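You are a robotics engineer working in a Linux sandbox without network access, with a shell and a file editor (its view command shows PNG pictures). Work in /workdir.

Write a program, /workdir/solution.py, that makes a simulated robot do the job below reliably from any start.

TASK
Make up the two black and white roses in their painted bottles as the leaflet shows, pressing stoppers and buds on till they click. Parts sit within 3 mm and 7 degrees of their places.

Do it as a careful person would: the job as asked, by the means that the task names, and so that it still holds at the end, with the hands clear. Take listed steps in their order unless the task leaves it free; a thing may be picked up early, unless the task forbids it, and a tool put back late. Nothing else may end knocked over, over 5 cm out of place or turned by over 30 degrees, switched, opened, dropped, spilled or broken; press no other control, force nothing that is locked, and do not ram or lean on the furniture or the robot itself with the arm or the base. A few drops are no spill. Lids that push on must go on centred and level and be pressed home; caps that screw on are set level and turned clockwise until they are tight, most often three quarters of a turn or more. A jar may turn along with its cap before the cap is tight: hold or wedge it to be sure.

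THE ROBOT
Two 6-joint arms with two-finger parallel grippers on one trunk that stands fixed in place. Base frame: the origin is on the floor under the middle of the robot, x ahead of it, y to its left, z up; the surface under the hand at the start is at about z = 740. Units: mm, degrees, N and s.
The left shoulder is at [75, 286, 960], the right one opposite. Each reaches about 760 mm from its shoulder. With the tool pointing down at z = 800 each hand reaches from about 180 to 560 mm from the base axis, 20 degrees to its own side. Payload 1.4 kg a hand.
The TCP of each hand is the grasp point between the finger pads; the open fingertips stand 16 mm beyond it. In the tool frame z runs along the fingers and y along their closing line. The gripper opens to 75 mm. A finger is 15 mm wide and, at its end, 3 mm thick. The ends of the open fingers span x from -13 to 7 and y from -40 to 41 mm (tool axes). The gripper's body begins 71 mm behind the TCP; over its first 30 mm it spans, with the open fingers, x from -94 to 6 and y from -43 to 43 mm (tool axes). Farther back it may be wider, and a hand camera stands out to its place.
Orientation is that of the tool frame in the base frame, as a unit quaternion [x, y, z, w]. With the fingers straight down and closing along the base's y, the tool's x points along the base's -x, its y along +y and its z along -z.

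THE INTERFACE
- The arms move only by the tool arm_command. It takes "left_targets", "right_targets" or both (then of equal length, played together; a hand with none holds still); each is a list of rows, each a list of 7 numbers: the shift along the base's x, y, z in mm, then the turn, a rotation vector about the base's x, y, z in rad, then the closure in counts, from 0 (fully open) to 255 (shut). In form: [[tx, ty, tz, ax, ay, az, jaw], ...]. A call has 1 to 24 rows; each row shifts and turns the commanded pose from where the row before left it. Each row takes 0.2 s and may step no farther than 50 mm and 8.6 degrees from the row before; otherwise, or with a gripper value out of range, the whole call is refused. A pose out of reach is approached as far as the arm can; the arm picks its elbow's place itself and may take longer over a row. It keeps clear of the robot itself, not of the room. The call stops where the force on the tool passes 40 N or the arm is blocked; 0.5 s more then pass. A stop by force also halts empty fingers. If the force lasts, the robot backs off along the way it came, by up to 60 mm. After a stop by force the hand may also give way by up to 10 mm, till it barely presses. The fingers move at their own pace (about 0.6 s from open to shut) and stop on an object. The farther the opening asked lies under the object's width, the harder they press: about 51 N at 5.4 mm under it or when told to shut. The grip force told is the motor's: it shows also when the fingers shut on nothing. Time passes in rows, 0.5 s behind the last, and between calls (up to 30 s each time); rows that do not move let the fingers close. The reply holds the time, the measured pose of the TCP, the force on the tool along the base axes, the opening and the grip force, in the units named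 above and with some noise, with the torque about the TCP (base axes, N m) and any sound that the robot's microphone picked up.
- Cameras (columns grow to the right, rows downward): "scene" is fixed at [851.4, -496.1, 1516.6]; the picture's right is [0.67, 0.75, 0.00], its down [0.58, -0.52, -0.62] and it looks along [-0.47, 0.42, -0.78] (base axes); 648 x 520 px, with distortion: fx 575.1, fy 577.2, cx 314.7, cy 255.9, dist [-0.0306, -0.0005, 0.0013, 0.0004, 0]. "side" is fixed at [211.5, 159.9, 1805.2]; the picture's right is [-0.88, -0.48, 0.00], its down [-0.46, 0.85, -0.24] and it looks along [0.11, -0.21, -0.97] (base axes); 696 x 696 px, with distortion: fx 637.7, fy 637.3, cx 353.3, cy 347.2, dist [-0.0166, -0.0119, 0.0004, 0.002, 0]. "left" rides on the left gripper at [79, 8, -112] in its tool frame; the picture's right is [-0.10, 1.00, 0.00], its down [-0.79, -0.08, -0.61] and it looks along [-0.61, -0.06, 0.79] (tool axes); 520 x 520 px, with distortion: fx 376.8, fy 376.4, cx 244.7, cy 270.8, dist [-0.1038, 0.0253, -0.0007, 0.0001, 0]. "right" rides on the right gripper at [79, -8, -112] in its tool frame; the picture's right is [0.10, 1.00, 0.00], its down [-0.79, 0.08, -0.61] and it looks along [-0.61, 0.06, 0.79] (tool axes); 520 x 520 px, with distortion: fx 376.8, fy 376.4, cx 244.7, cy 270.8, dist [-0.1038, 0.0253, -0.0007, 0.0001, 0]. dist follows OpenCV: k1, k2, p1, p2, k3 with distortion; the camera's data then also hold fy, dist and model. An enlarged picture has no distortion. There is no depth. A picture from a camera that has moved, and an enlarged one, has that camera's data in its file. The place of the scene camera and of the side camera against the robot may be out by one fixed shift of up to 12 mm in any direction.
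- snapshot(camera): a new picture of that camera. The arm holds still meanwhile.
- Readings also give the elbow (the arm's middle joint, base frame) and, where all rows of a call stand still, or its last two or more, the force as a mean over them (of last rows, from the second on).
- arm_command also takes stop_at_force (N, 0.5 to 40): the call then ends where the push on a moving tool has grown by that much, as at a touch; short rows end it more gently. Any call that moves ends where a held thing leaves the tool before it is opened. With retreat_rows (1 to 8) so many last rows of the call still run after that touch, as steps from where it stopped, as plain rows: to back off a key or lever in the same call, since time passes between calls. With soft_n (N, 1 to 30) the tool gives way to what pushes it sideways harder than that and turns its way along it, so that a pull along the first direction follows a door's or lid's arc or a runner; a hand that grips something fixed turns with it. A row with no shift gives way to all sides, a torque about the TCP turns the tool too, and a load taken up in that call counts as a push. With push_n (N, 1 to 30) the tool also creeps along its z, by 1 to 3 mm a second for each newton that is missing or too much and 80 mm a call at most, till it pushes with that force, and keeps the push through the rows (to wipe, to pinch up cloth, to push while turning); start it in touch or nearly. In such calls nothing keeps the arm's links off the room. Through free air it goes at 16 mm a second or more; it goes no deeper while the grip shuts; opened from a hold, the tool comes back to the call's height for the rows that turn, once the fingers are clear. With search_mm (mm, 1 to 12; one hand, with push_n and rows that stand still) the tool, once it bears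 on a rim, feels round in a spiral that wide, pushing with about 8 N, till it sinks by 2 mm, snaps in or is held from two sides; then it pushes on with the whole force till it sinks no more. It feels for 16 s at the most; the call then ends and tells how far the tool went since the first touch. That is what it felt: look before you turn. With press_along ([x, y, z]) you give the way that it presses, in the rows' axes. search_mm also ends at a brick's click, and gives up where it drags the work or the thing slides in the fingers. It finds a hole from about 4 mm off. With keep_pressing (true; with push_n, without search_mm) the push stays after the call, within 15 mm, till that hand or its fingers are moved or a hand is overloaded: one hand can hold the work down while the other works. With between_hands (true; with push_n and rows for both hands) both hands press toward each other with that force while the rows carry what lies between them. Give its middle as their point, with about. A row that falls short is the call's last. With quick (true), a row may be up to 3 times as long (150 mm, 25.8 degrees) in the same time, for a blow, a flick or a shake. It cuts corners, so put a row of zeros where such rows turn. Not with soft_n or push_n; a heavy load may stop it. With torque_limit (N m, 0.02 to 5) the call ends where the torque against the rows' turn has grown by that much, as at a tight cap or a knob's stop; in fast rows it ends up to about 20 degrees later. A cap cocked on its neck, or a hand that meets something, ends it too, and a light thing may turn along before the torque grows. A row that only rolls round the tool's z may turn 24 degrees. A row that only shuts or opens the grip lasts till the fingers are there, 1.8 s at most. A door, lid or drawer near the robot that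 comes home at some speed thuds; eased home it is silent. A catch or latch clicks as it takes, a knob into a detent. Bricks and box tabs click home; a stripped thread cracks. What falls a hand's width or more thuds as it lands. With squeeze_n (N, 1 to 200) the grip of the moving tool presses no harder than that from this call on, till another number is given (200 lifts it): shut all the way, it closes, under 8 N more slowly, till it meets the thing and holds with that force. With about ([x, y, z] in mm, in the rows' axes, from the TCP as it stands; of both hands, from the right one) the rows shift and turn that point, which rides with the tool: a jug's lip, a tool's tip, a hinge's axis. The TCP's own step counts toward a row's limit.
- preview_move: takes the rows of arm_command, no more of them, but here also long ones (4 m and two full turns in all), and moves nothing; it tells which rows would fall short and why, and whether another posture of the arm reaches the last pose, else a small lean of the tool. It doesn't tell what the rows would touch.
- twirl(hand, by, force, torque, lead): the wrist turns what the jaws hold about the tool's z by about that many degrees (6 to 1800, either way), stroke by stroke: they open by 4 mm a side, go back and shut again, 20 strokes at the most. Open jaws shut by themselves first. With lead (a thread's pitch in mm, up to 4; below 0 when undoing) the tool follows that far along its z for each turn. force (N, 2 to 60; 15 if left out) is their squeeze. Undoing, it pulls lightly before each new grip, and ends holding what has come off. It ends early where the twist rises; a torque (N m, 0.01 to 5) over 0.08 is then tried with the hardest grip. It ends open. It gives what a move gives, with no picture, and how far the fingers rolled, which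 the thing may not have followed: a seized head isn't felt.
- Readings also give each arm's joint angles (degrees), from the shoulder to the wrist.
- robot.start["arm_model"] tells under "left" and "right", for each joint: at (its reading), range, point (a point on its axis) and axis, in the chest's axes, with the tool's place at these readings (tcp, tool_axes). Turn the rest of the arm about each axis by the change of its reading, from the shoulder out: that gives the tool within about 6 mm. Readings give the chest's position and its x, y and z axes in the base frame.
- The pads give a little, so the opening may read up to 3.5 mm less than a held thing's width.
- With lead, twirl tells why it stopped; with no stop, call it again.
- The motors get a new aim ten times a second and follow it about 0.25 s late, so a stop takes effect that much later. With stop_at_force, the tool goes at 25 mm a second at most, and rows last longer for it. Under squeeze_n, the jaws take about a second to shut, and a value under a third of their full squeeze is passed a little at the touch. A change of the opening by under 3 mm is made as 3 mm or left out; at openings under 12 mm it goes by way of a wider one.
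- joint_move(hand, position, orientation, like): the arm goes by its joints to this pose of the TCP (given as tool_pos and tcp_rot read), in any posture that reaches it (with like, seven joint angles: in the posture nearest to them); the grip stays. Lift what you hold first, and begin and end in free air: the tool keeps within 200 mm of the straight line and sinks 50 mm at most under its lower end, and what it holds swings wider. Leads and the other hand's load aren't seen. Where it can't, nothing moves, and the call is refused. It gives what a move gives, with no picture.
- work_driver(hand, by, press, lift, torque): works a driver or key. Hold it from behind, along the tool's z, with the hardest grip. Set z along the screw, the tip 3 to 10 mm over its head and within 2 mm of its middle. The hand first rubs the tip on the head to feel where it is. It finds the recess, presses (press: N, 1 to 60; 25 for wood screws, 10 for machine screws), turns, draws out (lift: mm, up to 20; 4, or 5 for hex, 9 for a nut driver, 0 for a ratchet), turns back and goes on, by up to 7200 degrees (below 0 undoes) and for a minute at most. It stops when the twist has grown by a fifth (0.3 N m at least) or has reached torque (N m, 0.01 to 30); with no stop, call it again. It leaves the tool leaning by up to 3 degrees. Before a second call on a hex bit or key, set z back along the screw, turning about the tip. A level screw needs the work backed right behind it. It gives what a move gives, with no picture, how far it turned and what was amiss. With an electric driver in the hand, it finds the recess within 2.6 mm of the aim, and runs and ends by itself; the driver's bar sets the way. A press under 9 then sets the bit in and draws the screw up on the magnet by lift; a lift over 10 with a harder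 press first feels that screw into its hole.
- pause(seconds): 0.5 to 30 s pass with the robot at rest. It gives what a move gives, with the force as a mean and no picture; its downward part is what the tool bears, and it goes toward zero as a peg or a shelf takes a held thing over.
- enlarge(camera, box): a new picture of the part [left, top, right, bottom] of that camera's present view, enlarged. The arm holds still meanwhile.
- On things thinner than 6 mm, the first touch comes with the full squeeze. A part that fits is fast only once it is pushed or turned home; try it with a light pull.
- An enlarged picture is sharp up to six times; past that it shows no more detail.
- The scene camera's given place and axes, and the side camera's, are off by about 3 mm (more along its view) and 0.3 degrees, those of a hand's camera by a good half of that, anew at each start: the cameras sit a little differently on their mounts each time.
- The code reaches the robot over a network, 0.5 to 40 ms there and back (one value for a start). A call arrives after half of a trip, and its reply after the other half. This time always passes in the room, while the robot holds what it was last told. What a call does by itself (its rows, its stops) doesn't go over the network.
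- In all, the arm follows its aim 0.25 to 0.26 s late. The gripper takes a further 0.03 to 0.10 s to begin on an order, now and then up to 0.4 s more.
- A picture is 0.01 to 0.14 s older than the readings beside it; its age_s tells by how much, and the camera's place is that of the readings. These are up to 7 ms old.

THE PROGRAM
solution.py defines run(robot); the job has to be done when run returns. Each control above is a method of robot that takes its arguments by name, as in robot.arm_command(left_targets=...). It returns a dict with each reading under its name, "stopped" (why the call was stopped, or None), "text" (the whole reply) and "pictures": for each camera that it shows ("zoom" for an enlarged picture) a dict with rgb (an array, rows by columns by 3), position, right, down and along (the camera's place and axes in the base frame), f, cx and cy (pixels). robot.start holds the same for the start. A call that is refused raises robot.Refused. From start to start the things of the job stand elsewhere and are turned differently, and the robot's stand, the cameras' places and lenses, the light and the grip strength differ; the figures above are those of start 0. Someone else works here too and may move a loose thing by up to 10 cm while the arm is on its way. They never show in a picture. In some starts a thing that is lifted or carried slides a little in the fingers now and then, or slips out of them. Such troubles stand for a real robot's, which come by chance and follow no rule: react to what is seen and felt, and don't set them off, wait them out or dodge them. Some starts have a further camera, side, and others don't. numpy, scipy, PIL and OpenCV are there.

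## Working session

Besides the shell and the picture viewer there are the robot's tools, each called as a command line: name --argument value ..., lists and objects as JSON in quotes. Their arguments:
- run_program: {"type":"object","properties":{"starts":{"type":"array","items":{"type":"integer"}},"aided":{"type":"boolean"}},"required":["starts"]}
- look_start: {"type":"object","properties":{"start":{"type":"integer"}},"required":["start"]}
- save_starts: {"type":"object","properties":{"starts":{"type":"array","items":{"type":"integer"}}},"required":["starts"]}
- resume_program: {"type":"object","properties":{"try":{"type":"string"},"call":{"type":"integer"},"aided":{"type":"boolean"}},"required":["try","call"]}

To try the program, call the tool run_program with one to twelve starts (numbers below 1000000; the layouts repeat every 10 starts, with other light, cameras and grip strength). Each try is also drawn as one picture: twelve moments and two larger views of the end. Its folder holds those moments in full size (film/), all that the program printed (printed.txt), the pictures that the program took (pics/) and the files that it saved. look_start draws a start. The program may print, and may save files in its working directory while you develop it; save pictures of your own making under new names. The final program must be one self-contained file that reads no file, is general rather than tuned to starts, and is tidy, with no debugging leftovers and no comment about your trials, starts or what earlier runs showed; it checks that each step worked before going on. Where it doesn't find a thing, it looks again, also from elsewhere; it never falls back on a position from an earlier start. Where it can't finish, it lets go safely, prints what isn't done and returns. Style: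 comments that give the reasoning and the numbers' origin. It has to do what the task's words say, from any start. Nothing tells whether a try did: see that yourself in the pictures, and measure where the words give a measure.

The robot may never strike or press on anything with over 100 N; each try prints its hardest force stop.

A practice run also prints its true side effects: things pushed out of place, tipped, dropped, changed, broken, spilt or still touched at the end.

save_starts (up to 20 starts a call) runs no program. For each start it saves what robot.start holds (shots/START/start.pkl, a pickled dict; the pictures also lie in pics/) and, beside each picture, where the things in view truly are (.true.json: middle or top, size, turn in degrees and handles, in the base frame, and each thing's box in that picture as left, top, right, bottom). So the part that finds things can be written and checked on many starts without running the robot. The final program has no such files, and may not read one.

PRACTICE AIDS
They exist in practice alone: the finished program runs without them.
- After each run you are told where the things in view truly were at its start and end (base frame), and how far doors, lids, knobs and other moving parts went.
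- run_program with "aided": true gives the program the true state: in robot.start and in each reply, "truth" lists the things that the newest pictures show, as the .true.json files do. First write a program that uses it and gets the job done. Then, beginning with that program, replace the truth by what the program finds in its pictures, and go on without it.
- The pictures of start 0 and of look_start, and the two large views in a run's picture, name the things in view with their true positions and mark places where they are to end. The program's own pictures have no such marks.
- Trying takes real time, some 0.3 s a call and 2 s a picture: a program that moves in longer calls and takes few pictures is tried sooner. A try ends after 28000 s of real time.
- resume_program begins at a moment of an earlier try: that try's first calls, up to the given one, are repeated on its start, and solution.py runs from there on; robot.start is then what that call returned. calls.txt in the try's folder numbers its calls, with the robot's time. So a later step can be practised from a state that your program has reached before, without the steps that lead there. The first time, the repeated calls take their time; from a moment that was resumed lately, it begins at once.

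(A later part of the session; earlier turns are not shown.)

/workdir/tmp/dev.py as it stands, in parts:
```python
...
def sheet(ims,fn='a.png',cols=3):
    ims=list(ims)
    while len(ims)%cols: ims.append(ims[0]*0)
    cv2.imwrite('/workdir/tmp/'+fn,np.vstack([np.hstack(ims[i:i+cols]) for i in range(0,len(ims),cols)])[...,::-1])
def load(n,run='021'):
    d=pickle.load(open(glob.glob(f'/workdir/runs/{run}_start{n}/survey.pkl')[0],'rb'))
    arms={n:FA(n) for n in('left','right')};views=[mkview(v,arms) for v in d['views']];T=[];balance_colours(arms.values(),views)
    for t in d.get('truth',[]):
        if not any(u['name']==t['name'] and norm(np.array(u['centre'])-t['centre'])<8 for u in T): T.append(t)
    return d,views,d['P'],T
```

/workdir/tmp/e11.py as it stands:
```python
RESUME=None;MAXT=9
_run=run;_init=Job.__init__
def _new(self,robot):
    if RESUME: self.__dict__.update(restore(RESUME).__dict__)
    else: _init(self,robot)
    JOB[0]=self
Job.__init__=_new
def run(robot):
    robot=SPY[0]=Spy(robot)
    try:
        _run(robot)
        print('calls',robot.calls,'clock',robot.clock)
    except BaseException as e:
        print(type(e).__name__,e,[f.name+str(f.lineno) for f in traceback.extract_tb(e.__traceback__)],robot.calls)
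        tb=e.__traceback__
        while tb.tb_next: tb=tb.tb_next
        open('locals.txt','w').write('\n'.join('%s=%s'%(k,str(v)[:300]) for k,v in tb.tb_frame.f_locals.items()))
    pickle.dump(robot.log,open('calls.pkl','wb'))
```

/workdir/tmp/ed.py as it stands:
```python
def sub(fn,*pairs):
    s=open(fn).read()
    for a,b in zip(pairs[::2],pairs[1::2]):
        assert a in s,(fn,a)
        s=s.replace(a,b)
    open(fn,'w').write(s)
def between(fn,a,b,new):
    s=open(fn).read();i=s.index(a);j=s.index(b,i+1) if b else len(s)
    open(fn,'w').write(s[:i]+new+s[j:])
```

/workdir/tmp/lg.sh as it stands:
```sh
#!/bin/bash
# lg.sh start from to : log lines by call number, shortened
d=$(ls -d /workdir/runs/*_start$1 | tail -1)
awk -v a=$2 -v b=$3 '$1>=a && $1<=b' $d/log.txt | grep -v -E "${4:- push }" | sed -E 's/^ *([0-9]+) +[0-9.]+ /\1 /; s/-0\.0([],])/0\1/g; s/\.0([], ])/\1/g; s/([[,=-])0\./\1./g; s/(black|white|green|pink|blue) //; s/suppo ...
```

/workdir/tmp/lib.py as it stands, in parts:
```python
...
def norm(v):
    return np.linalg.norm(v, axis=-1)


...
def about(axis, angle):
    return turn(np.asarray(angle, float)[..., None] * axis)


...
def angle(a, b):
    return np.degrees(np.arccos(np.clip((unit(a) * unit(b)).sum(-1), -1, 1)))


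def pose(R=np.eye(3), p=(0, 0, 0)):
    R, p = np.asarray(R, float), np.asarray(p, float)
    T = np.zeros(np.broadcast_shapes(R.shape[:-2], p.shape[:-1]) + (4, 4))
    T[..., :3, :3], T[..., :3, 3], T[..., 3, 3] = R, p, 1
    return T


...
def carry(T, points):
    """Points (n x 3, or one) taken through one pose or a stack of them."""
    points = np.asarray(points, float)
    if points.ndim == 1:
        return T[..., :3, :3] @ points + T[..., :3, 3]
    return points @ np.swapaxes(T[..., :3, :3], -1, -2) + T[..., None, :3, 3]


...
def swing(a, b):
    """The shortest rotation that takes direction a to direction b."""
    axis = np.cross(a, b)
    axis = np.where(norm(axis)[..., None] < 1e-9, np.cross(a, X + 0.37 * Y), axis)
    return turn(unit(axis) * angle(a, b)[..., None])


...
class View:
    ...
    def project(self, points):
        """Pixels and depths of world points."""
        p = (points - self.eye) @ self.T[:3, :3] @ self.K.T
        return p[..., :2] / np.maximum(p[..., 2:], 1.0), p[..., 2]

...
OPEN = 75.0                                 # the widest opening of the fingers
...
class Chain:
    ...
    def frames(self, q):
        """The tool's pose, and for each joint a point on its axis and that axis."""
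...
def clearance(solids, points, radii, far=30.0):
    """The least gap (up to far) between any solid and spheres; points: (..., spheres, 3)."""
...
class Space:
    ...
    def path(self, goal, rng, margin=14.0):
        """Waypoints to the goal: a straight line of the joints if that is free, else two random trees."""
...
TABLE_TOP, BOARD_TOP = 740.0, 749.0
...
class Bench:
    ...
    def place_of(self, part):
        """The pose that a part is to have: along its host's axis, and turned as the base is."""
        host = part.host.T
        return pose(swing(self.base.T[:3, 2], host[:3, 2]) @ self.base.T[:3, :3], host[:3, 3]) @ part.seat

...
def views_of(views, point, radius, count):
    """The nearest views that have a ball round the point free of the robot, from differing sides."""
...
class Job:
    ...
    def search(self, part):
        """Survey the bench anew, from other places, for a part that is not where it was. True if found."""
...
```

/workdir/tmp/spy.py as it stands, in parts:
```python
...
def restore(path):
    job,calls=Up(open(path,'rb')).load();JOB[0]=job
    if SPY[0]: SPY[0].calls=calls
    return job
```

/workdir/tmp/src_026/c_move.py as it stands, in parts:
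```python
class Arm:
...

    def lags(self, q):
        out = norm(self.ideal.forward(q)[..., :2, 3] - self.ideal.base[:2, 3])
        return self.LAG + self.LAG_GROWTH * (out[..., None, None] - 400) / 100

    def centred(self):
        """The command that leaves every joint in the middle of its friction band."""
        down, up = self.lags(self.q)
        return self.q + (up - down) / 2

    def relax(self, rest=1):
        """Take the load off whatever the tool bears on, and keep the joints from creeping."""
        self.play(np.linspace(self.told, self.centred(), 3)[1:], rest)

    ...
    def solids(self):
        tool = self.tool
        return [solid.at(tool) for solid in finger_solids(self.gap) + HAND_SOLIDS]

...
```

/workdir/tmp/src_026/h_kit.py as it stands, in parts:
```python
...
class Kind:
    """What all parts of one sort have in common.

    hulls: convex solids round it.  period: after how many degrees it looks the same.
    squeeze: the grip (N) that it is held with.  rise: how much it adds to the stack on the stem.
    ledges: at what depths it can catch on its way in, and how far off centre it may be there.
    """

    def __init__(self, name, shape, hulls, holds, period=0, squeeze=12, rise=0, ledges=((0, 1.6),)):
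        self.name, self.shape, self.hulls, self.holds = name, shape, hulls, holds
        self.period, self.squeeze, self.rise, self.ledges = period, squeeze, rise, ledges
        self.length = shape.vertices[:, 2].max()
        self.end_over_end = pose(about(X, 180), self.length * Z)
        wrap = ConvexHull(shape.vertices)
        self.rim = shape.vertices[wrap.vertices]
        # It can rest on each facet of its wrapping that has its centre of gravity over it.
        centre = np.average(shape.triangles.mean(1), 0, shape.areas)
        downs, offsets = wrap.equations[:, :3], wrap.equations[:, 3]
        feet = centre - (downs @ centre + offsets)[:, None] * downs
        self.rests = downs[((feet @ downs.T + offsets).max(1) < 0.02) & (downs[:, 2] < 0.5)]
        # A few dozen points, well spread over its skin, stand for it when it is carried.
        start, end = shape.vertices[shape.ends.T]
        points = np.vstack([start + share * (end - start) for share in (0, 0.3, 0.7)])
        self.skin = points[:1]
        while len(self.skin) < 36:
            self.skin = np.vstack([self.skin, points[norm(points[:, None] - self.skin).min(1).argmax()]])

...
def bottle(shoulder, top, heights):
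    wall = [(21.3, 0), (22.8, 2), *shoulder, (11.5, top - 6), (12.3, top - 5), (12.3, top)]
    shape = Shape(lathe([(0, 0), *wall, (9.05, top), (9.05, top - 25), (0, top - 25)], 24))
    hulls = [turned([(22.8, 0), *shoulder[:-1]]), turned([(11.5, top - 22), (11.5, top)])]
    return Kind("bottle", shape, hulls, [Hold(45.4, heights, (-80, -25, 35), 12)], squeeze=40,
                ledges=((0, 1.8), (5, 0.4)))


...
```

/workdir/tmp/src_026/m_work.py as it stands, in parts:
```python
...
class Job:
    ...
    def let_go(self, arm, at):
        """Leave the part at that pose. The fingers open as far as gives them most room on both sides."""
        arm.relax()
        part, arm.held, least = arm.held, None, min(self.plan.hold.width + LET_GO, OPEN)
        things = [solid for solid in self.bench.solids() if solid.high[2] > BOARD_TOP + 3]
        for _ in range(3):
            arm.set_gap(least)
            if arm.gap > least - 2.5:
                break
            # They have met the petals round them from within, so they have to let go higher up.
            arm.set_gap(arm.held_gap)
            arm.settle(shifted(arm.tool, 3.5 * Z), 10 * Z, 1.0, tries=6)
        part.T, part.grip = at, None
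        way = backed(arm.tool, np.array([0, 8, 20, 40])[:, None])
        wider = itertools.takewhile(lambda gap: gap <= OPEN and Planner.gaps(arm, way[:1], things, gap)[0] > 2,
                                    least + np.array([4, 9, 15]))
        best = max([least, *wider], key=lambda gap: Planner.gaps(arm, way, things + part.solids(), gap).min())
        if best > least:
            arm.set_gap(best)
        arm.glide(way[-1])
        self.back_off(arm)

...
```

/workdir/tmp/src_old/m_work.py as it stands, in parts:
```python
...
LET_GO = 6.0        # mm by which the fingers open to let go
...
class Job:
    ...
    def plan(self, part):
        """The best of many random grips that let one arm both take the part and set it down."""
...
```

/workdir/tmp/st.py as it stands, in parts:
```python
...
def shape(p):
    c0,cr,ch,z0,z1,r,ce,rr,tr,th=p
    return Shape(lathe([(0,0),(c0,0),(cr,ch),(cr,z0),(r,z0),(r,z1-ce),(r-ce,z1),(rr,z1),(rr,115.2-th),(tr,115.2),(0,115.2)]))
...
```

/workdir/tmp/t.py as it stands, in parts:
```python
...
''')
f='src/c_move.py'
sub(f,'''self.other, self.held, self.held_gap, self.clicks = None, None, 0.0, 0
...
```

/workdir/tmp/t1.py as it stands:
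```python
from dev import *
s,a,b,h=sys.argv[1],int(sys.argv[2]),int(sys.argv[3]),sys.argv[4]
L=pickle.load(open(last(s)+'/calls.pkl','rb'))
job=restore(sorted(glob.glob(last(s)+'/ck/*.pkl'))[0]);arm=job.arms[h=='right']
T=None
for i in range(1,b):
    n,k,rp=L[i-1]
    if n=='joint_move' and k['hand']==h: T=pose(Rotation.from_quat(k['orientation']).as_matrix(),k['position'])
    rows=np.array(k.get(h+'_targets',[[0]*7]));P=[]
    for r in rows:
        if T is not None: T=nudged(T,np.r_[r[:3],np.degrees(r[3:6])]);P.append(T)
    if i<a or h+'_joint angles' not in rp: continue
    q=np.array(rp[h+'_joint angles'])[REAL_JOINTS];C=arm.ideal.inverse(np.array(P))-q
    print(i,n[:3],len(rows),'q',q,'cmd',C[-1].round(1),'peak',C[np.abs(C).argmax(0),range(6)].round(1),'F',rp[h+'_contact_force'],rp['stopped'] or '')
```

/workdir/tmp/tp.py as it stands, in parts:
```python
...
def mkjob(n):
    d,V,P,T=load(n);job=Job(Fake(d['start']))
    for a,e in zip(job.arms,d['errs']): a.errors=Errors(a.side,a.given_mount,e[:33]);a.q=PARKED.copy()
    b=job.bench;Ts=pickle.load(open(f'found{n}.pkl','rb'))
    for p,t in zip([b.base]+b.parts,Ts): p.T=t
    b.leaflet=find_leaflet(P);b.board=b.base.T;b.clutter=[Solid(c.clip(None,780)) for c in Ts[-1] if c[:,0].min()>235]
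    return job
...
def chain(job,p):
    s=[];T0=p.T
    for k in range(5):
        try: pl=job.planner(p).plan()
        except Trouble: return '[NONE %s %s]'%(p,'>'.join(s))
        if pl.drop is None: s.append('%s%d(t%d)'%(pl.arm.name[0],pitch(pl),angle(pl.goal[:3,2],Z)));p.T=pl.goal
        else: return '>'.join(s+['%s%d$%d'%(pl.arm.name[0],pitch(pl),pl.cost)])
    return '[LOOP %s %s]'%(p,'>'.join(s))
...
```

```bash
cd /workdir && python3 - <<'E'
import sys;sys.path.insert(0,'tmp')
from ed import *
between('src/c_move.py','    def lags(self, q)','    def centred',
'''    def lags(self, q):
        """How far each joint stays behind its command. The controller does not make up for a load."""
        T, points, axes = self.ideal.frames(q)
        out = norm(T[..., None, :2, 3] - self.ideal.base[:2, 3])[..., None]
        weight = self.held.kind.weight if self.held else 0
        torque = (np.cross(T[..., None, :3, 3] - points, weight * Z) * axes).sum(-1)[..., None, :] / 1000
        return self.LAG + self.LAG_GROWTH * (out - 400) / 100 + [[-1], [1]] * self.GIVE * torque

''')
sub('src/h_kit.py','squeeze=12, rise=0, ledges=((0, 1.6),)):','squeeze=12, rise=0, ledges=((0, 1.6),), weight=0):',
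 'self.period, self.squeeze, self.rise, self.ledges = period, squeeze, rise, ledges','self.period, self.squeeze, self.rise, self.ledges, self.weight = period, squeeze, rise, ledges, weight',
 'ledges=((0, 1.8), (5, 0.4)))','ledges=((0, 1.8), (5, 0.4)), weight=top / 110)',
 "how far off centre it may be there.\n","how far off centre it may be there.\n    weight: in N, as the sag of the joints shows it; only that of the bottles matters.\n")
sub('src/m_work.py','''        arm.relax()
        part, arm.held, least = arm.held, None, min(self.plan.hold.width + LET_GO, OPEN)
''','''        part, arm.held, least = arm.held, None, min(self.plan.hold.width + LET_GO, OPEN)
        arm.relax()
''')
E
./build.sh tmp/spy.py tmp/e11.py; cd tmp; cat > tr.py <<'E'
from tp import *
# random rest poses of dropped parts
def rests(kind):
    wrap=ConvexHull(kind.shape.vertices);c=np.average(kind.shape.triangles.mean(1),0,kind.shape.areas)
    d,o=wrap.equations[:,:3],wrap.equations[:,3];feet=c-(d@c+o)[:,None]*d
    d=d[(feet@d.T+o).max(1)<.02];t=angle(d,-Z);return [d[np.abs(t-u)<8] for u in sorted({int(round(x/15)*15) for x in t})]
def drop(job,p,down,rng):
    b=job.bench;S=[s for s in b.solids([p]) if s.high[2]>BOARD_TOP+3]
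    while 1:
        R=about(Z,rng.uniform(0,360))@swing(down,-Z);spot=carry(b.board,rng.uniform([-120,-330,0],[130,330,0]))
        T=pose(R,spot-R@p.shape.middle*[1,1,0]-(R[2]@p.kind.rim.T).min()*Z)
        if clearance(S,carry(T,p.kind.skin)[None],0.)[0]>3: return T
if __name__=='__main__':
  kinds=sys.argv[1].split(',')
  for n in sys.argv[2:]:
    job=mkjob(n);b=job.bench;rng=np.random.default_rng(int(n))
    for i,p in enumerate(b.parts):
        if any(k in p.kind.name for k in kinds) and (i+int(n))%2==0 or (i==0 and 'plate' in kinds):
            out=[];t=time.time()
            for ds in rests(p.kind):
                if not len(ds): continue
                p.T=drop(job,p,ds[rng.integers(len(ds))],rng);out.append('t%d@%s: '%(angle(p.T[:3,2],Z),(p.middle-b.base.middle)[:2].round().astype(int).tolist())+chain(job,p))
            print(n,p,'%.0fs'%(time.time()-t),' | '.join(out),flush=True)
        p.T=b.place_of(p);p.done=True
E
(timeout 560 python3 tr.py plate,stem,calyx,cup 30 31 > o1.txt 2>&1 &  timeout 560 python3 tr.py plate,stem,calyx,cup,sprig 32 35 > o2.txt 2>&1; wait); cat o1.txt o2.txt
```

```text
30 black name plate 80s t0@[-98, 60]: r-16$13 | t89@[-35, -258]: [LOOP black name plate r-89(t89)>r-92(t89)>r-87(t89)>r-87(t89)>r89(t89)] | t180@[38, 266]: [NONE black name plate ]
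30 white stopper stem 73s t0@[71, 74]: l-27$12 | t95@[-82, 63]: l51(t0)>l-23$8 | t180@[-8, -250]: l124(t95)>l-100(t95)>l-102(t95)>l-98(t95)>l-58$62
30 green calyx 9s t0@[-37, -210]: r-19$12 | t59@[-45, -115]: l52(t59)>l-55$29 | t180@[37, 117]: [NONE green calyx ]
30 black large cup 3s t0@[121, -156]: r-24$9 | t180@[-8, -251]: [NONE black large cup ]
30 white medium cup 5s t0@[126, 306]: l-34$21 | t65@[117, -59]: r30$56 | t180@[-78, 50]: [NONE white medium cup ]
30 black small cup 5s t0@[-20, -230]: r-22$17 | t33@[-24, 298]: l-37$33 | t59@[115, -308]: r-24$27 | t72@[104, -175]: r-62$38 | t180@[-108, -53]: [NONE black small cup ]
31 black name plate 49s t0@[-108, -213]: r-6$21 | t89@[-115, 226]: [LOOP black name plate l-88(t89)>l-90(t89)>l-88(t89)>l-90(t89)>l-89(t89)] | t180@[29, 106]: [NONE black name plate ]
31 black stopper stem 24s t0@[-84, 127]: l-19$6 | t95@[-40, -303]: r-59$76 | t180@[64, 113]: l-119(t95)>l-97(t95)>l-58$56
31 green calyx 2s t0@[-30, -166]: r-35$20 | t59@[55, 120]: l27$67 | t180@[125, -177]: [NONE green calyx ]
31 white large cup 2s t0@[97, 105]: l-26$10 | t180@[72, -288]: [NONE white large cup ]
31 black medium cup 2s t0@[-61, -274]: r-36$23 | t65@[54, -292]: r-60$30 | t180@[128, 294]: [NONE black medium cup ]
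31 white small cup 9s t0@[15, -289]: r-39$26 | t33@[-113, -168]: r-37$25 | t60@[47, -202]: r-58$32 | t73@[64, -41]: r74(t72)>r-44$27 | t180@[107, -299]: [NONE white small cup ]
32 black name plate 10s t0@[121, 114]: l-25$8 | t89@[-109, -177]: [NONE black name plate ] | t180@[-7, 206]: [NONE black name plate ]
32 white stopper stem 46s t0@[-102, -232]: r-20$6 | t95@[2, 284]: l-96(t95)>l-59$64 | t180@[-28, 168]: r-143(t95)>r-59$59
32 green leaf sprig 79s t0@[-71, -256]: r-28$24 | t42@[-112, -221]: r-31$8 | t75@[13, 296]: l-52$30 | t89@[81, -119]: r65(t75)>r-53$34 | t99@[125, 124]: l72(t75)>l-52$29 | t116@[-42, -236]: r108(t75)>r-52$41 | t180@[-56, -109]: r144(t116)>r-120(t89)>r-88(t75)>r-54$32
32 green calyx 18s t0@[65, 65]: l-7(t0)>r-29$16 | t59@[-101, 87]: l-44$31 | t180@[-46, -298]: [NONE green calyx ]
32 black large cup 3s t0@[11, -179]: r-20$7 | t180@[-80, -278]: [NONE black large cup ]
32 white medium cup 4s t0@[127, -125]: r-19$14 | t65@[-60, -207]: r-37$26 | t180@[-112, -66]: [NONE white medium cup ]
32 black small cup 21s t0@[44, -173]: r-20$16 | t33@[1, -137]: r-18$20 | t59@[-78, -39]: l75(t59)>r-38$33 | t73@[80, -158]: r-88(t59)>r-27$21 | t180@[48, -299]: [NONE black small cup ]
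35 black name plate 22s t0@[113, 295]: l-43(t0)>l-23$7 | t89@[-119, -301]: l42(t0)>l-25$7 | t180@[-95, 118]: [NONE black name plate ]
35 black stopper stem 82s t0@[120, -188]: r-42$18 | t95@[69, -100]: r-120(t95)>r-123(t95)>r-90(t95)>r-59$48 | t180@[88, -18]: [LOOP black stopper stem l-125(t95)>l-117(t95)>l-117(t95)>l-117(t95)>l-120(t95)]
35 green leaf sprig 63s t0@[91, -197]: r-50$40 | t41@[-90, 88]: l-52$26 | t75@[-33, -228]: l26(t0)>l-35$15 | t89@[82, -74]: r-83(t42)>r-51$15 | t99@[-48, 214]: l-93(t75)>l-53$35 | t116@[41, 275]: l74(t75)>l-50$30 | t180@[20, -121]: r-144(t99)>r-96(t75)>r-90(t75)>r-54$35
35 green calyx 2s t0@[-57, 137]: l-28$16 | t59@[58, 234]: l-52$43 | t180@[109, -113]: [NONE green calyx ]
35 white large cup 2s t0@[-39, 156]: l-30$12 | t180@[-86, 249]: [NONE white large cup ]
35 black medium cup 5s t0@[-94, -88]: l-32$20 | t65@[121, 306]: l-99(t65)>l-56$30 | t180@[-113, -128]: [NONE black medium cup ]
35 white small cup 5s t0@[99, -51]: r-45$68 | t33@[-14, -276]: r-50$30 | t60@[78, -112]: r-52$46 | t74@[-107, 74]: l-94(t60)>l-58$38 | t180@[103, -155]: [NONE white small cup ]
```

```bash
cd /workdir && for d in runs/026_*; do awk '/ plan .*(stem|bud)/{match($0,/pitch=[-0-9.]+/);p=substr($0,RSTART+6,RLENGTH-6);k=($0~/stem/)?"s":"b";f=0;n=0} / press /{n++} / push /{match($0,/force=[0-9]+/);f=substr($0,RSTART+6,RLENGTH-6)} / click /{printf "%s%d:%sN x%d  ",k,p,f,n}' $d/log.txt; echo; done; cd tmp; python3 - <<'E'
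from dev import *
d,V,P,T=load(62,'026');job=restore(sorted(glob.glob('../runs/026_start62/ck/*.pkl'))[0]);ims=[]
for p in (job.bench.parts[3],job.bench.parts[4],job.bench.parts[0]):
    for v in views_of(V,p.middle,20,4):
        c,dd=v.project(p.middle);h=int(v.f*(p.shape.radius+12)/dd);im=cv2.getRectSubPix(v.rgb,(2*h,2*h),tuple(map(float,c)));ims.append(cv2.resize(im,(260,260),interpolation=cv2.INTER_CUBIC))
sheet(ims,cols=4)
E
```

```text
s-21:12N x1  s-24:14N x1  b-68:4N x1  b-62:6N x1  
s-20:12N x1  s-19:12N x1  b-55:0N x0  b-66:8N x1  
s-20:12N x1  s-20:14N x1  b-66:6N x1  b-69:8N x1  
s-20:14N x1  s-19:12N x1  b-54:6N x1  b-64:4N x1  
s-20:12N x1  s-20:16N x1  b-64:8N x1  b-67:4N x1  
s-20:14N x1  s-24:14N x1  b-68:10N x1  b-61:4N x1  
s-25:14N x1  s-20:14N x1  b-67:6N x1  b-65:8N x1  
s-21:14N x1  s-27:14N x1  b-69:10N x1  b-62:4N x1  
s-20:14N x1  s-19:10N x1  b-54:10N x1  b-67:10N x1  
s-22:14N x1  s-20:14N x1  b-59:10N x1  b-64:6N x1  
s-20:14N x1  s-20:12N x1  b-63:8N x1  b-68:4N x1  
s-26:14N x1  s-20:14N x1  b-64:6N x1  b-64:4N x1  
```

View /workdir/tmp/a.png

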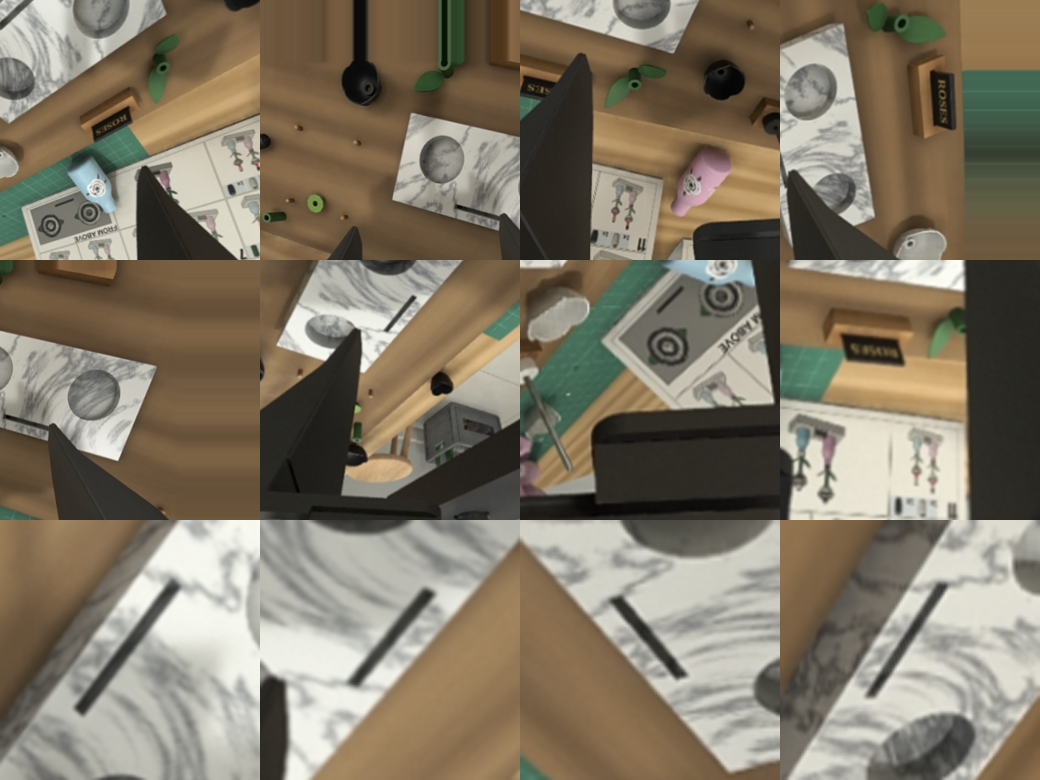

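```bash
cd /workdir/tmp; cat >> dev.py <<'E'
def cks(s,run='*'): return sorted(glob.glob(sorted(glob.glob(f'/workdir/runs/{run}_start{s}'))[-1]+'/ck/*.pkl'),key=lambda f:int(f.split('/')[-1][:-4]))
E
python3 - <<'E'
from dev import *
d,V,P,T=load(62,'026');job=restore(cks(62)[0]);ims=[]
for p in (job.bench.parts[3],job.bench.parts[4],job.bench.parts[0]):
    for v in views_of(V,p.middle,20,4):
        c,dd=v.project(p.middle);h=int(v.f*(p.shape.radius+12)/dd);im=cv2.getRectSubPix(v.rgb,(2*h,2*h),tuple(map(float,c)));ims.append(cv2.resize(im,(260,260),interpolation=cv2.INTER_CUBIC))
sheet(ims,cols=4)
E
```

```text
(no output)
```

View /workdir/tmp/a.png

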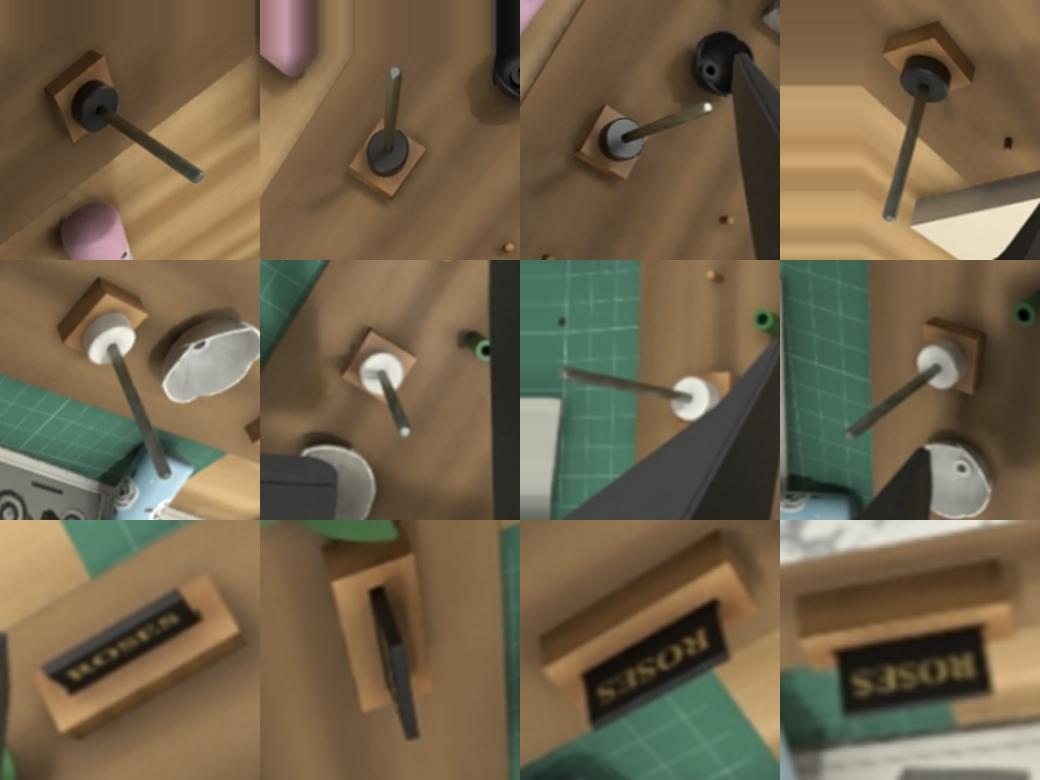

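```bash
cd /workdir && grep -H -E "slipped|slid in" runs/02[3-6]*/log.txt | sed -E 's/where=.*//' | cut -c1-150; grep -H " grip " runs/026*/log.txt | python3 -c "
import sys,re,numpy as np
for l in sys.stdin:
    m=np.array(eval(re.search(r'moved=(\S+)',l).group(1)))
    if np.linalg.norm(m[:3])>3.5 or np.linalg.norm(m[3:])>9: print(l[5:150].strip())
"; for d in runs/026*; do echo -n "$(grep -c ' shut ' $d/log.txt) "; done; echo; tmp/lg.sh 66 1000 1120 'push|compare|as before' 150 | head -30; tmp/lg.sh 69 225 330 'push|compare|as before' 150 | head -30
```

```text
runs/023_start49/log.txt: 180  337.5 TROUBLE  what=the blue bottle slipped out of the fingers 
runs/025_start53/log.txt: 158  304.5 TROUBLE  what=the pink bottle slipped out of the fingers 
runs/026_start66/log.txt:1012 1827.3 TROUBLE  what=Trouble('the black bud slipped out of the fingers') 
runs/026_start69/log.txt: 243  419.7 TROUBLE  what=Trouble('the blue bottle slipped out of the fingers') 
026_start53/log.txt: 589 1088.4 grip green leaf sprig support=[0.01,0.14] seen=[0.93] moved=[-7.9,0.9,-18.0,2.2,41.9,0.9] gap=11.3 #49
27 20 21 19 22 23 20 20 21 21 23 21 
1001 inspect bud S[.47,.66] moved=[-.3,-.1,.6] tilt=90.3 #116
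1001 plan bud arm=left pitch=-64.4 width=17 opening=33 drop=.5 cost=38.2 goal=[428.2,46.6,968.1] tilt=.3 
1004 approach bud S.74 V[.53] moved=[.3,-.4,.1,.5,0,-.1] #117
1008 at grasp miss=[-.4,-.5,.2,.8,-.8,.6] 
1009 shut gap=16 grip=16.6 
1010 cut short why=stopped in row 10 (left hand): the held thing left the tool; the commanded pose is now the measured one force=[-.8,0,.6] 
1012 TROUBLE what=Trouble('the bud slipped out of the fingers') where=['<lambda>2353', 'advance2308', 'take2025', 'glide464', 'go450', 'play396', 'min
1012 attempt bud 
1027 cut short why=None force=[.8,0,.7] 
1080 base at=[420.7,-6.3,749.1] S[.49,.36] 
1080 survey missing=[] 
1088 inspect bud S[.48,.66] moved=[-.3,-.2,.7] tilt=89.9 #118
1088 plan bud arm=left pitch=-54.9 width=17 opening=33 drop=.5 cost=41.8 goal=[428.1,46.5,968] tilt=.1 
1091 approach bud S.69 V[.55] moved=[-.2,-.7,.1,.7,.1,-.1] #119
1093 at grasp miss=[-.3,-1,-1,.6,-.5,.1] 
1094 shut gap=15.5 grip=14.1 
1096 grip bud S[.73,.73] V[.43] moved=[.4,-.8,.8,1,.9,-2] gap=15.5 #120
1107 settled ok=True miss=[.4,.4,-.2,.1,.1,-.1] 
1109 lined miss=[-.2,0,2.1,.2,.2,0] aim=[-.1,0,0] 
1110 dipped force=[-2,1.4,-.2] off=[-.2,0,2.1,.2,.2,0] passed=True 
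1118 landed off=[.5,-3.5,.4,-.2,2.1,-.4] gap=14.8 
1118 press levers=[3,409.9,308.9,56.7,115.4,-1] q=[17.6,22.8,81.3,54.7,33.6,-64.8] 
225 check bottle off=[-.3,.6,.1,-.2,.2,0] tilt=.3 
225 attempt bottle 
232 inspect bottle S[.7] moved=[0,.5,-.3] tilt=.1 #18
232 plan bottle arm=right pitch=-25.6 width=45.4 opening=61.4 drop=.5 cost=7.8 goal=[481.8,-96.2,760.9] tilt=.3 
234 approach bottle S.66 V[.6] moved=[0,.5,-.1,-.5,.7,2.5] #19
236 at grasp miss=[-.6,-.5,-.7,-.4,.4,0] 
237 shut gap=43.1 grip=39.8 
239 grip bottle S[.75,.75] V[.53] moved=[-.6,.2,.3,.3,0,.4] gap=43.1 #20
241 cut short why=stopped in row 6 (right hand): the held thing left the tool; the commanded pose is now the measured one force=[-1.3,-.1,.8] 
243 TROUBLE what=Trouble('the bottle slipped out of the fingers') where=['<lambda>2353', 'advance2317', 'put_in2256', 'move1873', 'go450', 'play396', 
243 attempt bottle 
308 base at=[472.5,-44.4,748.8] S[.58,.4] 
308 survey missing=[] 
312 inspect bottle S[.7] moved=[.2,-.9,1] tilt=.4 #21
312 plan bottle arm=right pitch=-25 width=45.4 opening=61.4 drop=.5 cost=7.5 goal=[481.6,-96.2,760.9] tilt=.1 
314 approach bottle S.7 V[.6] moved=[-.6,1,-.3,-.6,0,-.1] #22
317 at grasp miss=[.6,-.5,.7,-.3,0,-.6] 
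318 shut gap=44 grip=40.3 
320 grip bottle S[.77,.77] V[.3] moved=[-1.8,.1,.9,.1,-1.3,-.4] gap=44 #23
329 settled ok=True miss=[-.1,-.4,-.2,-.5,0,.3] 
```

```bash
cd /workdir && tmp/lg.sh 53 570 720 'push|compare|as before|settled|lined|down' 170 | head -40; echo; tmp/lg.sh 63 760 860 'push|compare|as before|settled|lined|down' 170 | head -30; grep -h " plan green leaf" runs/026*/log.txt | sed -E 's/.*(arm=.*)/\1/' | cut -c1-110; cat tmp/ov.py
```

```text
573 inspect leaf sprig S[.7] moved=[-1,-1.2,1.4] tilt=72.5 #47
573 plan leaf sprig arm=left pitch=-108 width=13.2 opening=20.2 drop=None cost=62 goal=[423.7,214.1,756.2] tilt=75.9 
575 approach leaf sprig S.71 V[.86] moved=[.1,-.7,-.1,0,-.2,-.1] #48
586 at grasp miss=[-6,-1.5,-9.4,1.1,1.5,.1] 
587 shut gap=11.3 grip=14.9 
589 grip leaf sprig S[.01,.14] V[.93] moved=[-7.9,.9,-18,2.2,41.9,.9] gap=11.3 #49
589 replan drop=None cost=8 goal=[431.5,228.8,756.2] slid=[11.2,0,4,-.8,1.9,.3] 
596 attempt leaf sprig 
600 inspect leaf sprig S[.73] moved=[3.7,-3,.1] tilt=73 #50
600 plan leaf sprig arm=left pitch=-76.1 width=13.2 opening=20.2 drop=None cost=32.6 goal=[445.3,232,756.2] tilt=75.9 
602 approach leaf sprig S.66 V[.86] moved=[.9,.1,0,0,0,-.1] #51
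613 at grasp miss=[.1,-1.4,-8.2,-.5,-.8,-.1] 
614 shut gap=0 grip=25.5 
615 TROUBLE what=Trouble('the fingers did not close on the leaf sprig') where=['<lambda>2353', 'advance2308', 'take2018'] 
615 attempt leaf sprig 
620 inspect leaf sprig S[.72] moved=[1.7,1.9,-.2] tilt=73.1 #52
620 plan leaf sprig arm=right pitch=-71.1 width=13.2 opening=20.2 drop=None cost=55.2 goal=[577.9,-138.7,754.6] tilt=42 
624 approach leaf sprig S.74 V[.81] moved=[1,-.9,-.2,-.5,-.4,-.3] #53
628 at grasp miss=[-.2,.1,-.7,0,.2,-.5] 
629 shut gap=11.6 grip=17.8 
631 grip leaf sprig S[.71,.71] V[.76] moved=[2.6,-.1,.7,-1.9,-.4,-1.9] gap=11.6 #54
643 attempt leaf sprig 
650 inspect leaf sprig S[.73] moved=[-.4,-2.1,-1.6] tilt=40.7 #55
650 plan leaf sprig arm=right pitch=-48.2 width=13.2 opening=20.2 drop=.5 cost=24.1 goal=[482.7,90.4,887.9] tilt=.3 
653 approach leaf sprig S.7 V[.77] moved=[.5,.4,0,-.1,-.1,0] #56
660 at grasp miss=[-.3,.8,.7,-.8,-.4,-1.2] 
661 shut gap=11.9 grip=8.7 
663 grip leaf sprig S[.54,.54] V[.61] moved=[.6,.3,1,4.5,4.3,5] gap=12.2 #57
663 replan drop=.5 cost=.6 goal=[482.7,90.4,887.9] slid=[.1,.3,.2,5.2,5.4,5.7] 
689 dipped force=[-3.4,-3.5,-1.2] off=[.3,-.7,2.6,.1,.2,.6] passed=True 
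703 check leaf sprig off=[.6,-.1,-.1,-.2,.1,-.3] tilt=.4 
703 attempt leaf sprig 
710 inspect leaf sprig S[.77] moved=[-.1,.2,-.8] tilt=.1 #62
710 plan leaf sprig arm=right pitch=-38.4 width=13.2 opening=29.2 drop=.5 cost=14.2 goal=[481.1,-13.9,869] tilt=.6 
712 approach leaf sprig S.57 V[.76] moved=[-.1,-1.7,.1,-.5,.2,.5] #63
715 at grasp miss=[.3,.5,.1,.6,.2,.3] 
716 shut gap=11.3 grip=19.3 
718 grip leaf sprig S[.55,.55] V[.52] moved=[.6,.1,.2,1.3,.6,1.1] gap=11.3 #64

764 click off=[-.5,-1.3,-3.9,-.5,.7,0] force=[-1.2,-.5,15.1] gap=4.9 
773 check stopper stem off=[0,.1,.5,.2,-.1,0] tilt=.7 
773 attempt leaf sprig 
780 inspect leaf sprig S[.75] moved=[.3,-2,1.2] tilt=72.7 #64
780 plan leaf sprig arm=left pitch=-111.5 width=13.2 opening=20.2 drop=None cost=61.1 goal=[427.4,214.7,756.2] tilt=75.9 
782 approach leaf sprig S.71 V[.85] moved=[1.5,1.2,.1,.2,-.4,.2] #65
793 at grasp miss=[-9.5,5.8,-15.4,-.2,2.8,-.3] 
794 shut gap=0 grip=40.9 
795 TROUBLE what=Trouble('the fingers did not close on the leaf sprig') where=['<lambda>2353', 'advance2308', 'take2018'] 
795 attempt leaf sprig 
802 inspect leaf sprig S[.74] moved=[1,.6,.9] tilt=72.7 #66
802 plan leaf sprig arm=left pitch=-106.5 width=13.2 opening=20.2 drop=None cost=69 goal=[422.7,-115.3,756.3] tilt=75.9 
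805 approach leaf sprig S.74 V[.86] moved=[1.1,.3,0,.2,-.4,.1] #67
816 at grasp miss=[-3.5,0,-.6,.7,1.2,.1] 
817 shut gap=12.5 grip=7.2 
819 grip leaf sprig S[.67,.67] V[.82] moved=[.7,0,-.5,0,-.2,-.2] gap=12.5 #68
831 attempt leaf sprig 
836 inspect leaf sprig S[.73] moved=[-4,1.9,-1.2] tilt=72.8 #69
836 plan leaf sprig arm=right pitch=-54.5 width=13.2 opening=20.2 drop=.5 cost=39.5 goal=[481.7,89.9,888.1] tilt=.5 
839 approach leaf sprig S.71 V[.85] moved=[.9,.3,.2,.6,.5,-.1] #70
846 at grasp miss=[-.1,.1,-.2,.1,-.5,.3] 
847 shut gap=11.9 grip=14.8 
849 grip leaf sprig S[.76,.76] V[.78] moved=[1.6,.3,-.2,.6,.6,.7] gap=11.9 #71
arm=left pitch=-108.0 width=13.2 opening=20.2 drop=None cost=62.0 goal=[423.7,214.1,756.2] tilt=75.9 
arm=left pitch=-76.1 width=13.2 opening=20.2 drop=None cost=32.6 goal=[445.3,232.0,756.2] tilt=75.9 
arm=right pitch=-71.1 width=13.2 opening=20.2 drop=None cost=55.2 goal=[577.9,-138.7,754.6] tilt=42.0 
arm=right pitch=-48.2 width=13.2 opening=20.2 drop=0.5 cost=24.1 goal=[482.7,90.4,887.9] tilt=0.3 
arm=right pitch=-38.4 width=13.2 opening=29.2 drop=0.5 cost=14.2 goal=[481.1,-13.9,869.0] tilt=0.6 
arm=left pitch=-28.6 width=13.2 opening=29.2 drop=0.5 cost=8.2 goal=[429.5,45.3,887.9] tilt=0.2 
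arm=right pitch=-26.6 width=13.2 opening=29.2 drop=0.5 cost=10.5 goal=[427.8,-56.9,869.1] tilt=0.7 
arm=left pitch=-27.3 width=13.2 opening=29.2 drop=0.5 cost=8.3 goal=[425.0,53.6,888.4] tilt=0.2 
arm=right pitch=-28.3 width=13.2 opening=20.2 drop=0.5 cost=17.0 goal=[427.0,-51.1,869.3] tilt=0.2 
arm=left pitch=-38.0 width=13.2 opening=29.2 drop=0.5 cost=14.5 goal=[436.0,47.1,888.4] tilt=0.2 
arm=right pitch=-33.4 width=13.2 opening=29.2 drop=0.5 cost=14.1 goal=[437.4,-60.1,867.8] tilt=2.1 
arm=left pitch=-31.2 width=13.2 opening=29.2 drop=0.5 cost=12.4 goal=[411.9,47.5,889.9] tilt=0.3 
arm=right pitch=-28.1 width=13.2 opening=20.2 drop=0.5 cost=17.1 goal=[412.8,-56.9,869.7] tilt=0.2 
arm=left pitch=-111.5 width=13.2 opening=20.2 drop=None cost=61.1 goal=[427.4,214.7,756.2] tilt=75.9 
arm=left pitch=-106.5 width=13.2 opening=20.2 drop=None cost=69.0 goal=[422.7,-115.3,756.3] tilt=75.9 
arm=right pitch=-54.5 width=13.2 opening=20.2 drop=0.5 cost=39.5 goal=[481.7,89.9,888.1] tilt=0.5 
arm=right pitch=-36.5 width=13.2 opening=29.2 drop=0.5 cost=12.4 goal=[480.5,-12.9,868.3] tilt=0.7 
arm=right pitch=-37.3 width=13.2 opening=20.2 drop=0.5 cost=36.5 goal=[445.5,-8.5,888.0] tilt=0.2 
arm=right pitch=-28.2 width=13.2 opening=29.2 drop=0.5 cost=8.8 goal=[443.9,-112.7,868.8] tilt=0.8 
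arm=left pitch=-32.5 width=13.2 opening=20.2 drop=0.5 cost=20.0 goal=[486.4,97.6,888.5] tilt=0.3 
arm=right pitch=-53.8 width=13.2 opening=29.2 drop=0.5 cost=24.9 goal=[486.9,-6.4,868.6] tilt=0.5 
arm=left pitch=-29.1 width=13.2 opening=29.2 drop=0.5 cost=8.6 goal=[428.2,46.7,888.5] tilt=0.2 
arm=right pitch=-27.9 width=13.2 opening=29.2 drop=0.5 cost=10.1 goal=[429.5,-57.6,869.0] tilt=0.6 
arm=right pitch=-23.4 width=13.2 opening=29.2 drop=0.5 cost=14.3 goal=[428.9,-58.1,869.4] tilt=0.7 
arm=left pitch=-46.1 width=13.2 opening=29.2 drop=0.5 cost=18.6 goal=[431.6,-6.6,887.4] tilt=0.1 
arm=right pitch=-36.1 width=13.2 opening=29.2 drop=0.5 cost=12.4 goal=[431.8,-111.8,869.4] tilt=0.7 
arm=left pitch=-28.3 width=13.2 opening=29.2 drop=0.5 cost=9.2 goal=[421.6,98.0,888.6] tilt=0.3 
arm=right pitch=-26.3 width=13.2 opening=29.2 drop=0.5 cost=12.6 goal=[421.5,-7.4,868.9] tilt=0.2 
arm=left pitch=-45.6 width=13.2 opening=29.2 drop=0.5 cost=31.0 goal=[479.4,9.0,887.5] tilt=0.6 
arm=right pitch=-34.3 width=13.2 opening=29.2 drop=0.5 cost=14.3 goal=[481.2,-96.0,869.0] tilt=0.5 
import sys,glob,cv2,numpy as np
# ov.py start n1 n2 ... [sSIZE] : contact sheet of overlays
a=sys.argv[1:];size=400
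if a[-1][0]=='s': size=int(a.pop()[1:])
d=a[0] if '/' in a[0] else sorted(glob.glob(f'/workdir/runs/*_start{a[0]}'))[-1];ims=[]
for n in a[1:]:
    im=cv2.imread(f'{d}/ov/{int(n):03d}.jpg')
    for i in range(0,im.shape[1],520):
        t=cv2.resize(im[:,i:i+520],(size,size),interpolation=cv2.INTER_AREA);cv2.putText(t,n,(4,18),0,.6,(0,255,255),2);ims.append(t)
c=min(len(ims),1600//size//2*2)
while len(ims)%c: ims.append(ims[0]*0)
cv2.imwrite('/workdir/tmp/a.png',np.vstack([np.hstack(ims[i:i+c]) for i in range(0,len(ims),c)]))
```

```bash
cd /workdir/tmp && python3 t1.py 63 781 795 left | cut -c1-190; python3 t1.py 53 601 614 left | cut -c1-190; python3 ov.py 63 64 65 67 68 s330
```

```text
781 arm 22 q [13.7 53.6 73.1 16.  90.8  2.6] cmd [ 0.3 -1.5  0.7 -1.   0.8 -0.7] peak [ -4.1   9.  -31.3  13.   17.9  93.7] F [7.2, -1.1, -1.2] 
783 arm 10 q [13.4 65.6 58.2 16.9 90.9  2.6] cmd [-0.2  2.5 -1.   1.3  0.7 -0.3] peak [ -0.2 -10.6  14.    1.3   0.7  -0.3] F [-9.7, 3.1, 4.1] 
784 arm 5 q [13.6 65.7 58.2 16.6 91.   2.6] cmd [ 0.   0.9 -0.   0.2  1.1  0. ] peak [ 0.   2.6 -0.   0.2  1.8  0. ] F [-7.5, 1.9, 1.0] 
785 arm 5 q [13.7 65.7 58.2 16.4 91.4  2.6] cmd [-0.1  1.  -0.   0.5  0.9  0. ] peak [-0.1  3.  -0.   1.2  2.   0. ] F [-4.9, 1.4, 2.4] 
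786 arm 5 q [13.8 66.1 57.4 16.4 92.4  2.6] cmd [-0.2  0.6  0.8  0.5  0.6  0. ] peak [-0.2  3.   0.8  1.6  1.8  0. ] F [1.1, -1.1, 1.6] 
787 arm 5 q [14.  66.3 57.2 16.5 92.6  2.7] cmd [-0.   0.7  0.1  1.2  0.8 -0.1] peak [-0.   3.4  0.1  2.4  2.  -0.1] F [-4.1, 0.4, 2.5] 
788 arm 5 q [14.  66.4 56.9 16.7 92.7  2.7] cmd [-0.   0.6  0.4  1.3  0.7 -0.1] peak [-0.   3.4  0.4  2.4  1.9 -0.1] F [-7.6, 1.5, 1.8] 
789 arm 5 q [14.  66.7 56.3 17.1 92.6  2.6] cmd [-0.2  0.5  0.4  1.2  0.   0. ] peak [-1.4  3.2  0.4  2.3  0.   0. ] F [-6.0, 1.6, 1.5] 
790 arm 5 q [13.9 66.7 56.1 17.3 92.5  2.6] cmd [-0.2  0.7  0.   1.6  0.1  0. ] peak [-0.8  3.4  0.   2.7  0.1  0. ] F [-7.3, 1.2, 0.9] 
791 arm 5 q [14.  66.1 57.8 15.4 92.8  2.7] cmd [ 0.   0.3  0.9  0.9  0.6 -0.1] peak [ 0.   0.3  1.7  0.9  1.8 -0.1] F [0.5, 0.5, 2.0] 
792 arm 5 q [13.9 66.4 57.  16.3 92.6  2.6] cmd [-0.1  0.4  0.7  1.1  0.1  0. ] peak [-1.8  3.1  0.7  2.2  0.1  0. ] F [-8.3, 1.6, 1.3] 
793 arm 5 q [13.8 66.5 56.7 16.7 92.5  2.6] cmd [-0.   0.6  0.1  1.5  0.2  0. ] peak [-1.8  3.3  0.1  2.6  0.2  0. ] F [0.1, -0.7, 1.4] 
794 arm 8 q [13.9 66.1 56.5 17.6 92.4  2.7] cmd [-0.1  1.   0.3  0.6  0.3 -0.1] peak [-0.1  1.   0.3  0.6  0.3 -0.1] F [-2.6, -0.3, 0.5] 
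601 arm 24 q [ 14.3  39.9  87.7  52.   87.3 -46. ] cmd [-0.5  1.  -0.7 -0.8 -0.8 -0.5] peak [  2.2 -10.4  12.2   3.4  29.  137.6] F [-6.5, 1.0, 0.5] 
603 arm 9 q [ 14.5  44.2  89.7  46.   87.4 -45.7] cmd [ 0.1  1.7  0.9 -1.8 -0.4  0.3] peak [ 0.1 -3.4 -1.3  5.4 -0.4  0.3] F [-0.5, -0.3, 4.7] 
604 arm 5 q [ 14.4  44.2  89.6  46.   87.4 -45.6] cmd [ 0.1  1.  -0.1 -1.  -0.4 -0.1] peak [ 0.1  2.1 -0.1 -1.7 -1.1  1.2] F [-1.9, 0.3, 3.0] 
605 arm 5 q [ 14.4  44.2  89.6  46.1  87.4 -45.6] cmd [ 0.1  1.  -0.1 -1.1 -0.5 -0.1] peak [ 0.1  2.5 -0.1 -2.1 -1.5 -1.4] F [-1.6, 0.4, 3.8] 
606 arm 5 q [ 14.4  44.3  89.5  46.1  87.3 -45.6] cmd [ 0.1  0.9  0.  -1.1 -0.4 -0.1] peak [ 0.1  2.8  0.  -2.2 -1.5 -1.5] F [-2.5, 1.2, 3.6] 
607 arm 5 q [ 14.4  44.3  89.4  46.2  87.3 -45.7] cmd [ 0.1  0.9  0.1 -1.1 -0.6 -0. ] peak [ 0.1  2.8  0.1 -2.2 -1.8 -1.7] F [-3.8, 0.2, 4.2] 
608 arm 5 q [ 14.4  44.4  89.3  46.3  87.3 -45.8] cmd [ 0.1  0.9  0.2 -1.1 -0.6  0.1] peak [ 0.1  2.7  0.2 -2.2 -1.8 -1.6] F [-0.4, 0.3, 4.1] 
609 arm 5 q [ 14.4  44.4  89.3  46.4  87.4 -45.7] cmd [ 0.1  0.9  0.2 -1.1 -0.7 -0. ] peak [ 0.1  2.8  0.2 -2.2 -1.9  1.1] F [-2.7, 0.7, 3.4] 
610 arm 5 q [ 14.5  44.5  89.2  46.5  87.4 -45.7] cmd [-0.   0.9  0.3 -1.1 -0.4  0. ] peak [-0.   2.7  0.3 -2.2 -1.6  1.1] F [-2.4, 0.6, 3.7] 
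611 arm 5 q [ 14.4  44.7  88.7  46.9  87.4 -45.5] cmd [ 0.1  0.8  0.3 -1.4 -0.2 -0.1] peak [ 0.1  2.6  0.3 -2.5 -2.5  1.1] F [-0.5, 0.3, 4.0] 
612 arm 5 q [ 14.4  44.8  88.6  47.   87.4 -45.6] cmd [ 0.1  0.9  0.4 -1.  -0.5 -0. ] peak [ 0.1  2.8  0.4 -2.1 -1.7 -1.7] F [-1.5, 0.5, 4.2] 
613 arm 5 q [ 14.5  44.9  88.4  47.2  87.4 -45.6] cmd [-0.   0.9  0.1 -1.1 -0.4 -0. ] peak [-0.   2.7  0.1 -2.2 -1.6 -1.7] F [-1.8, 1.4, 3.2] 
```

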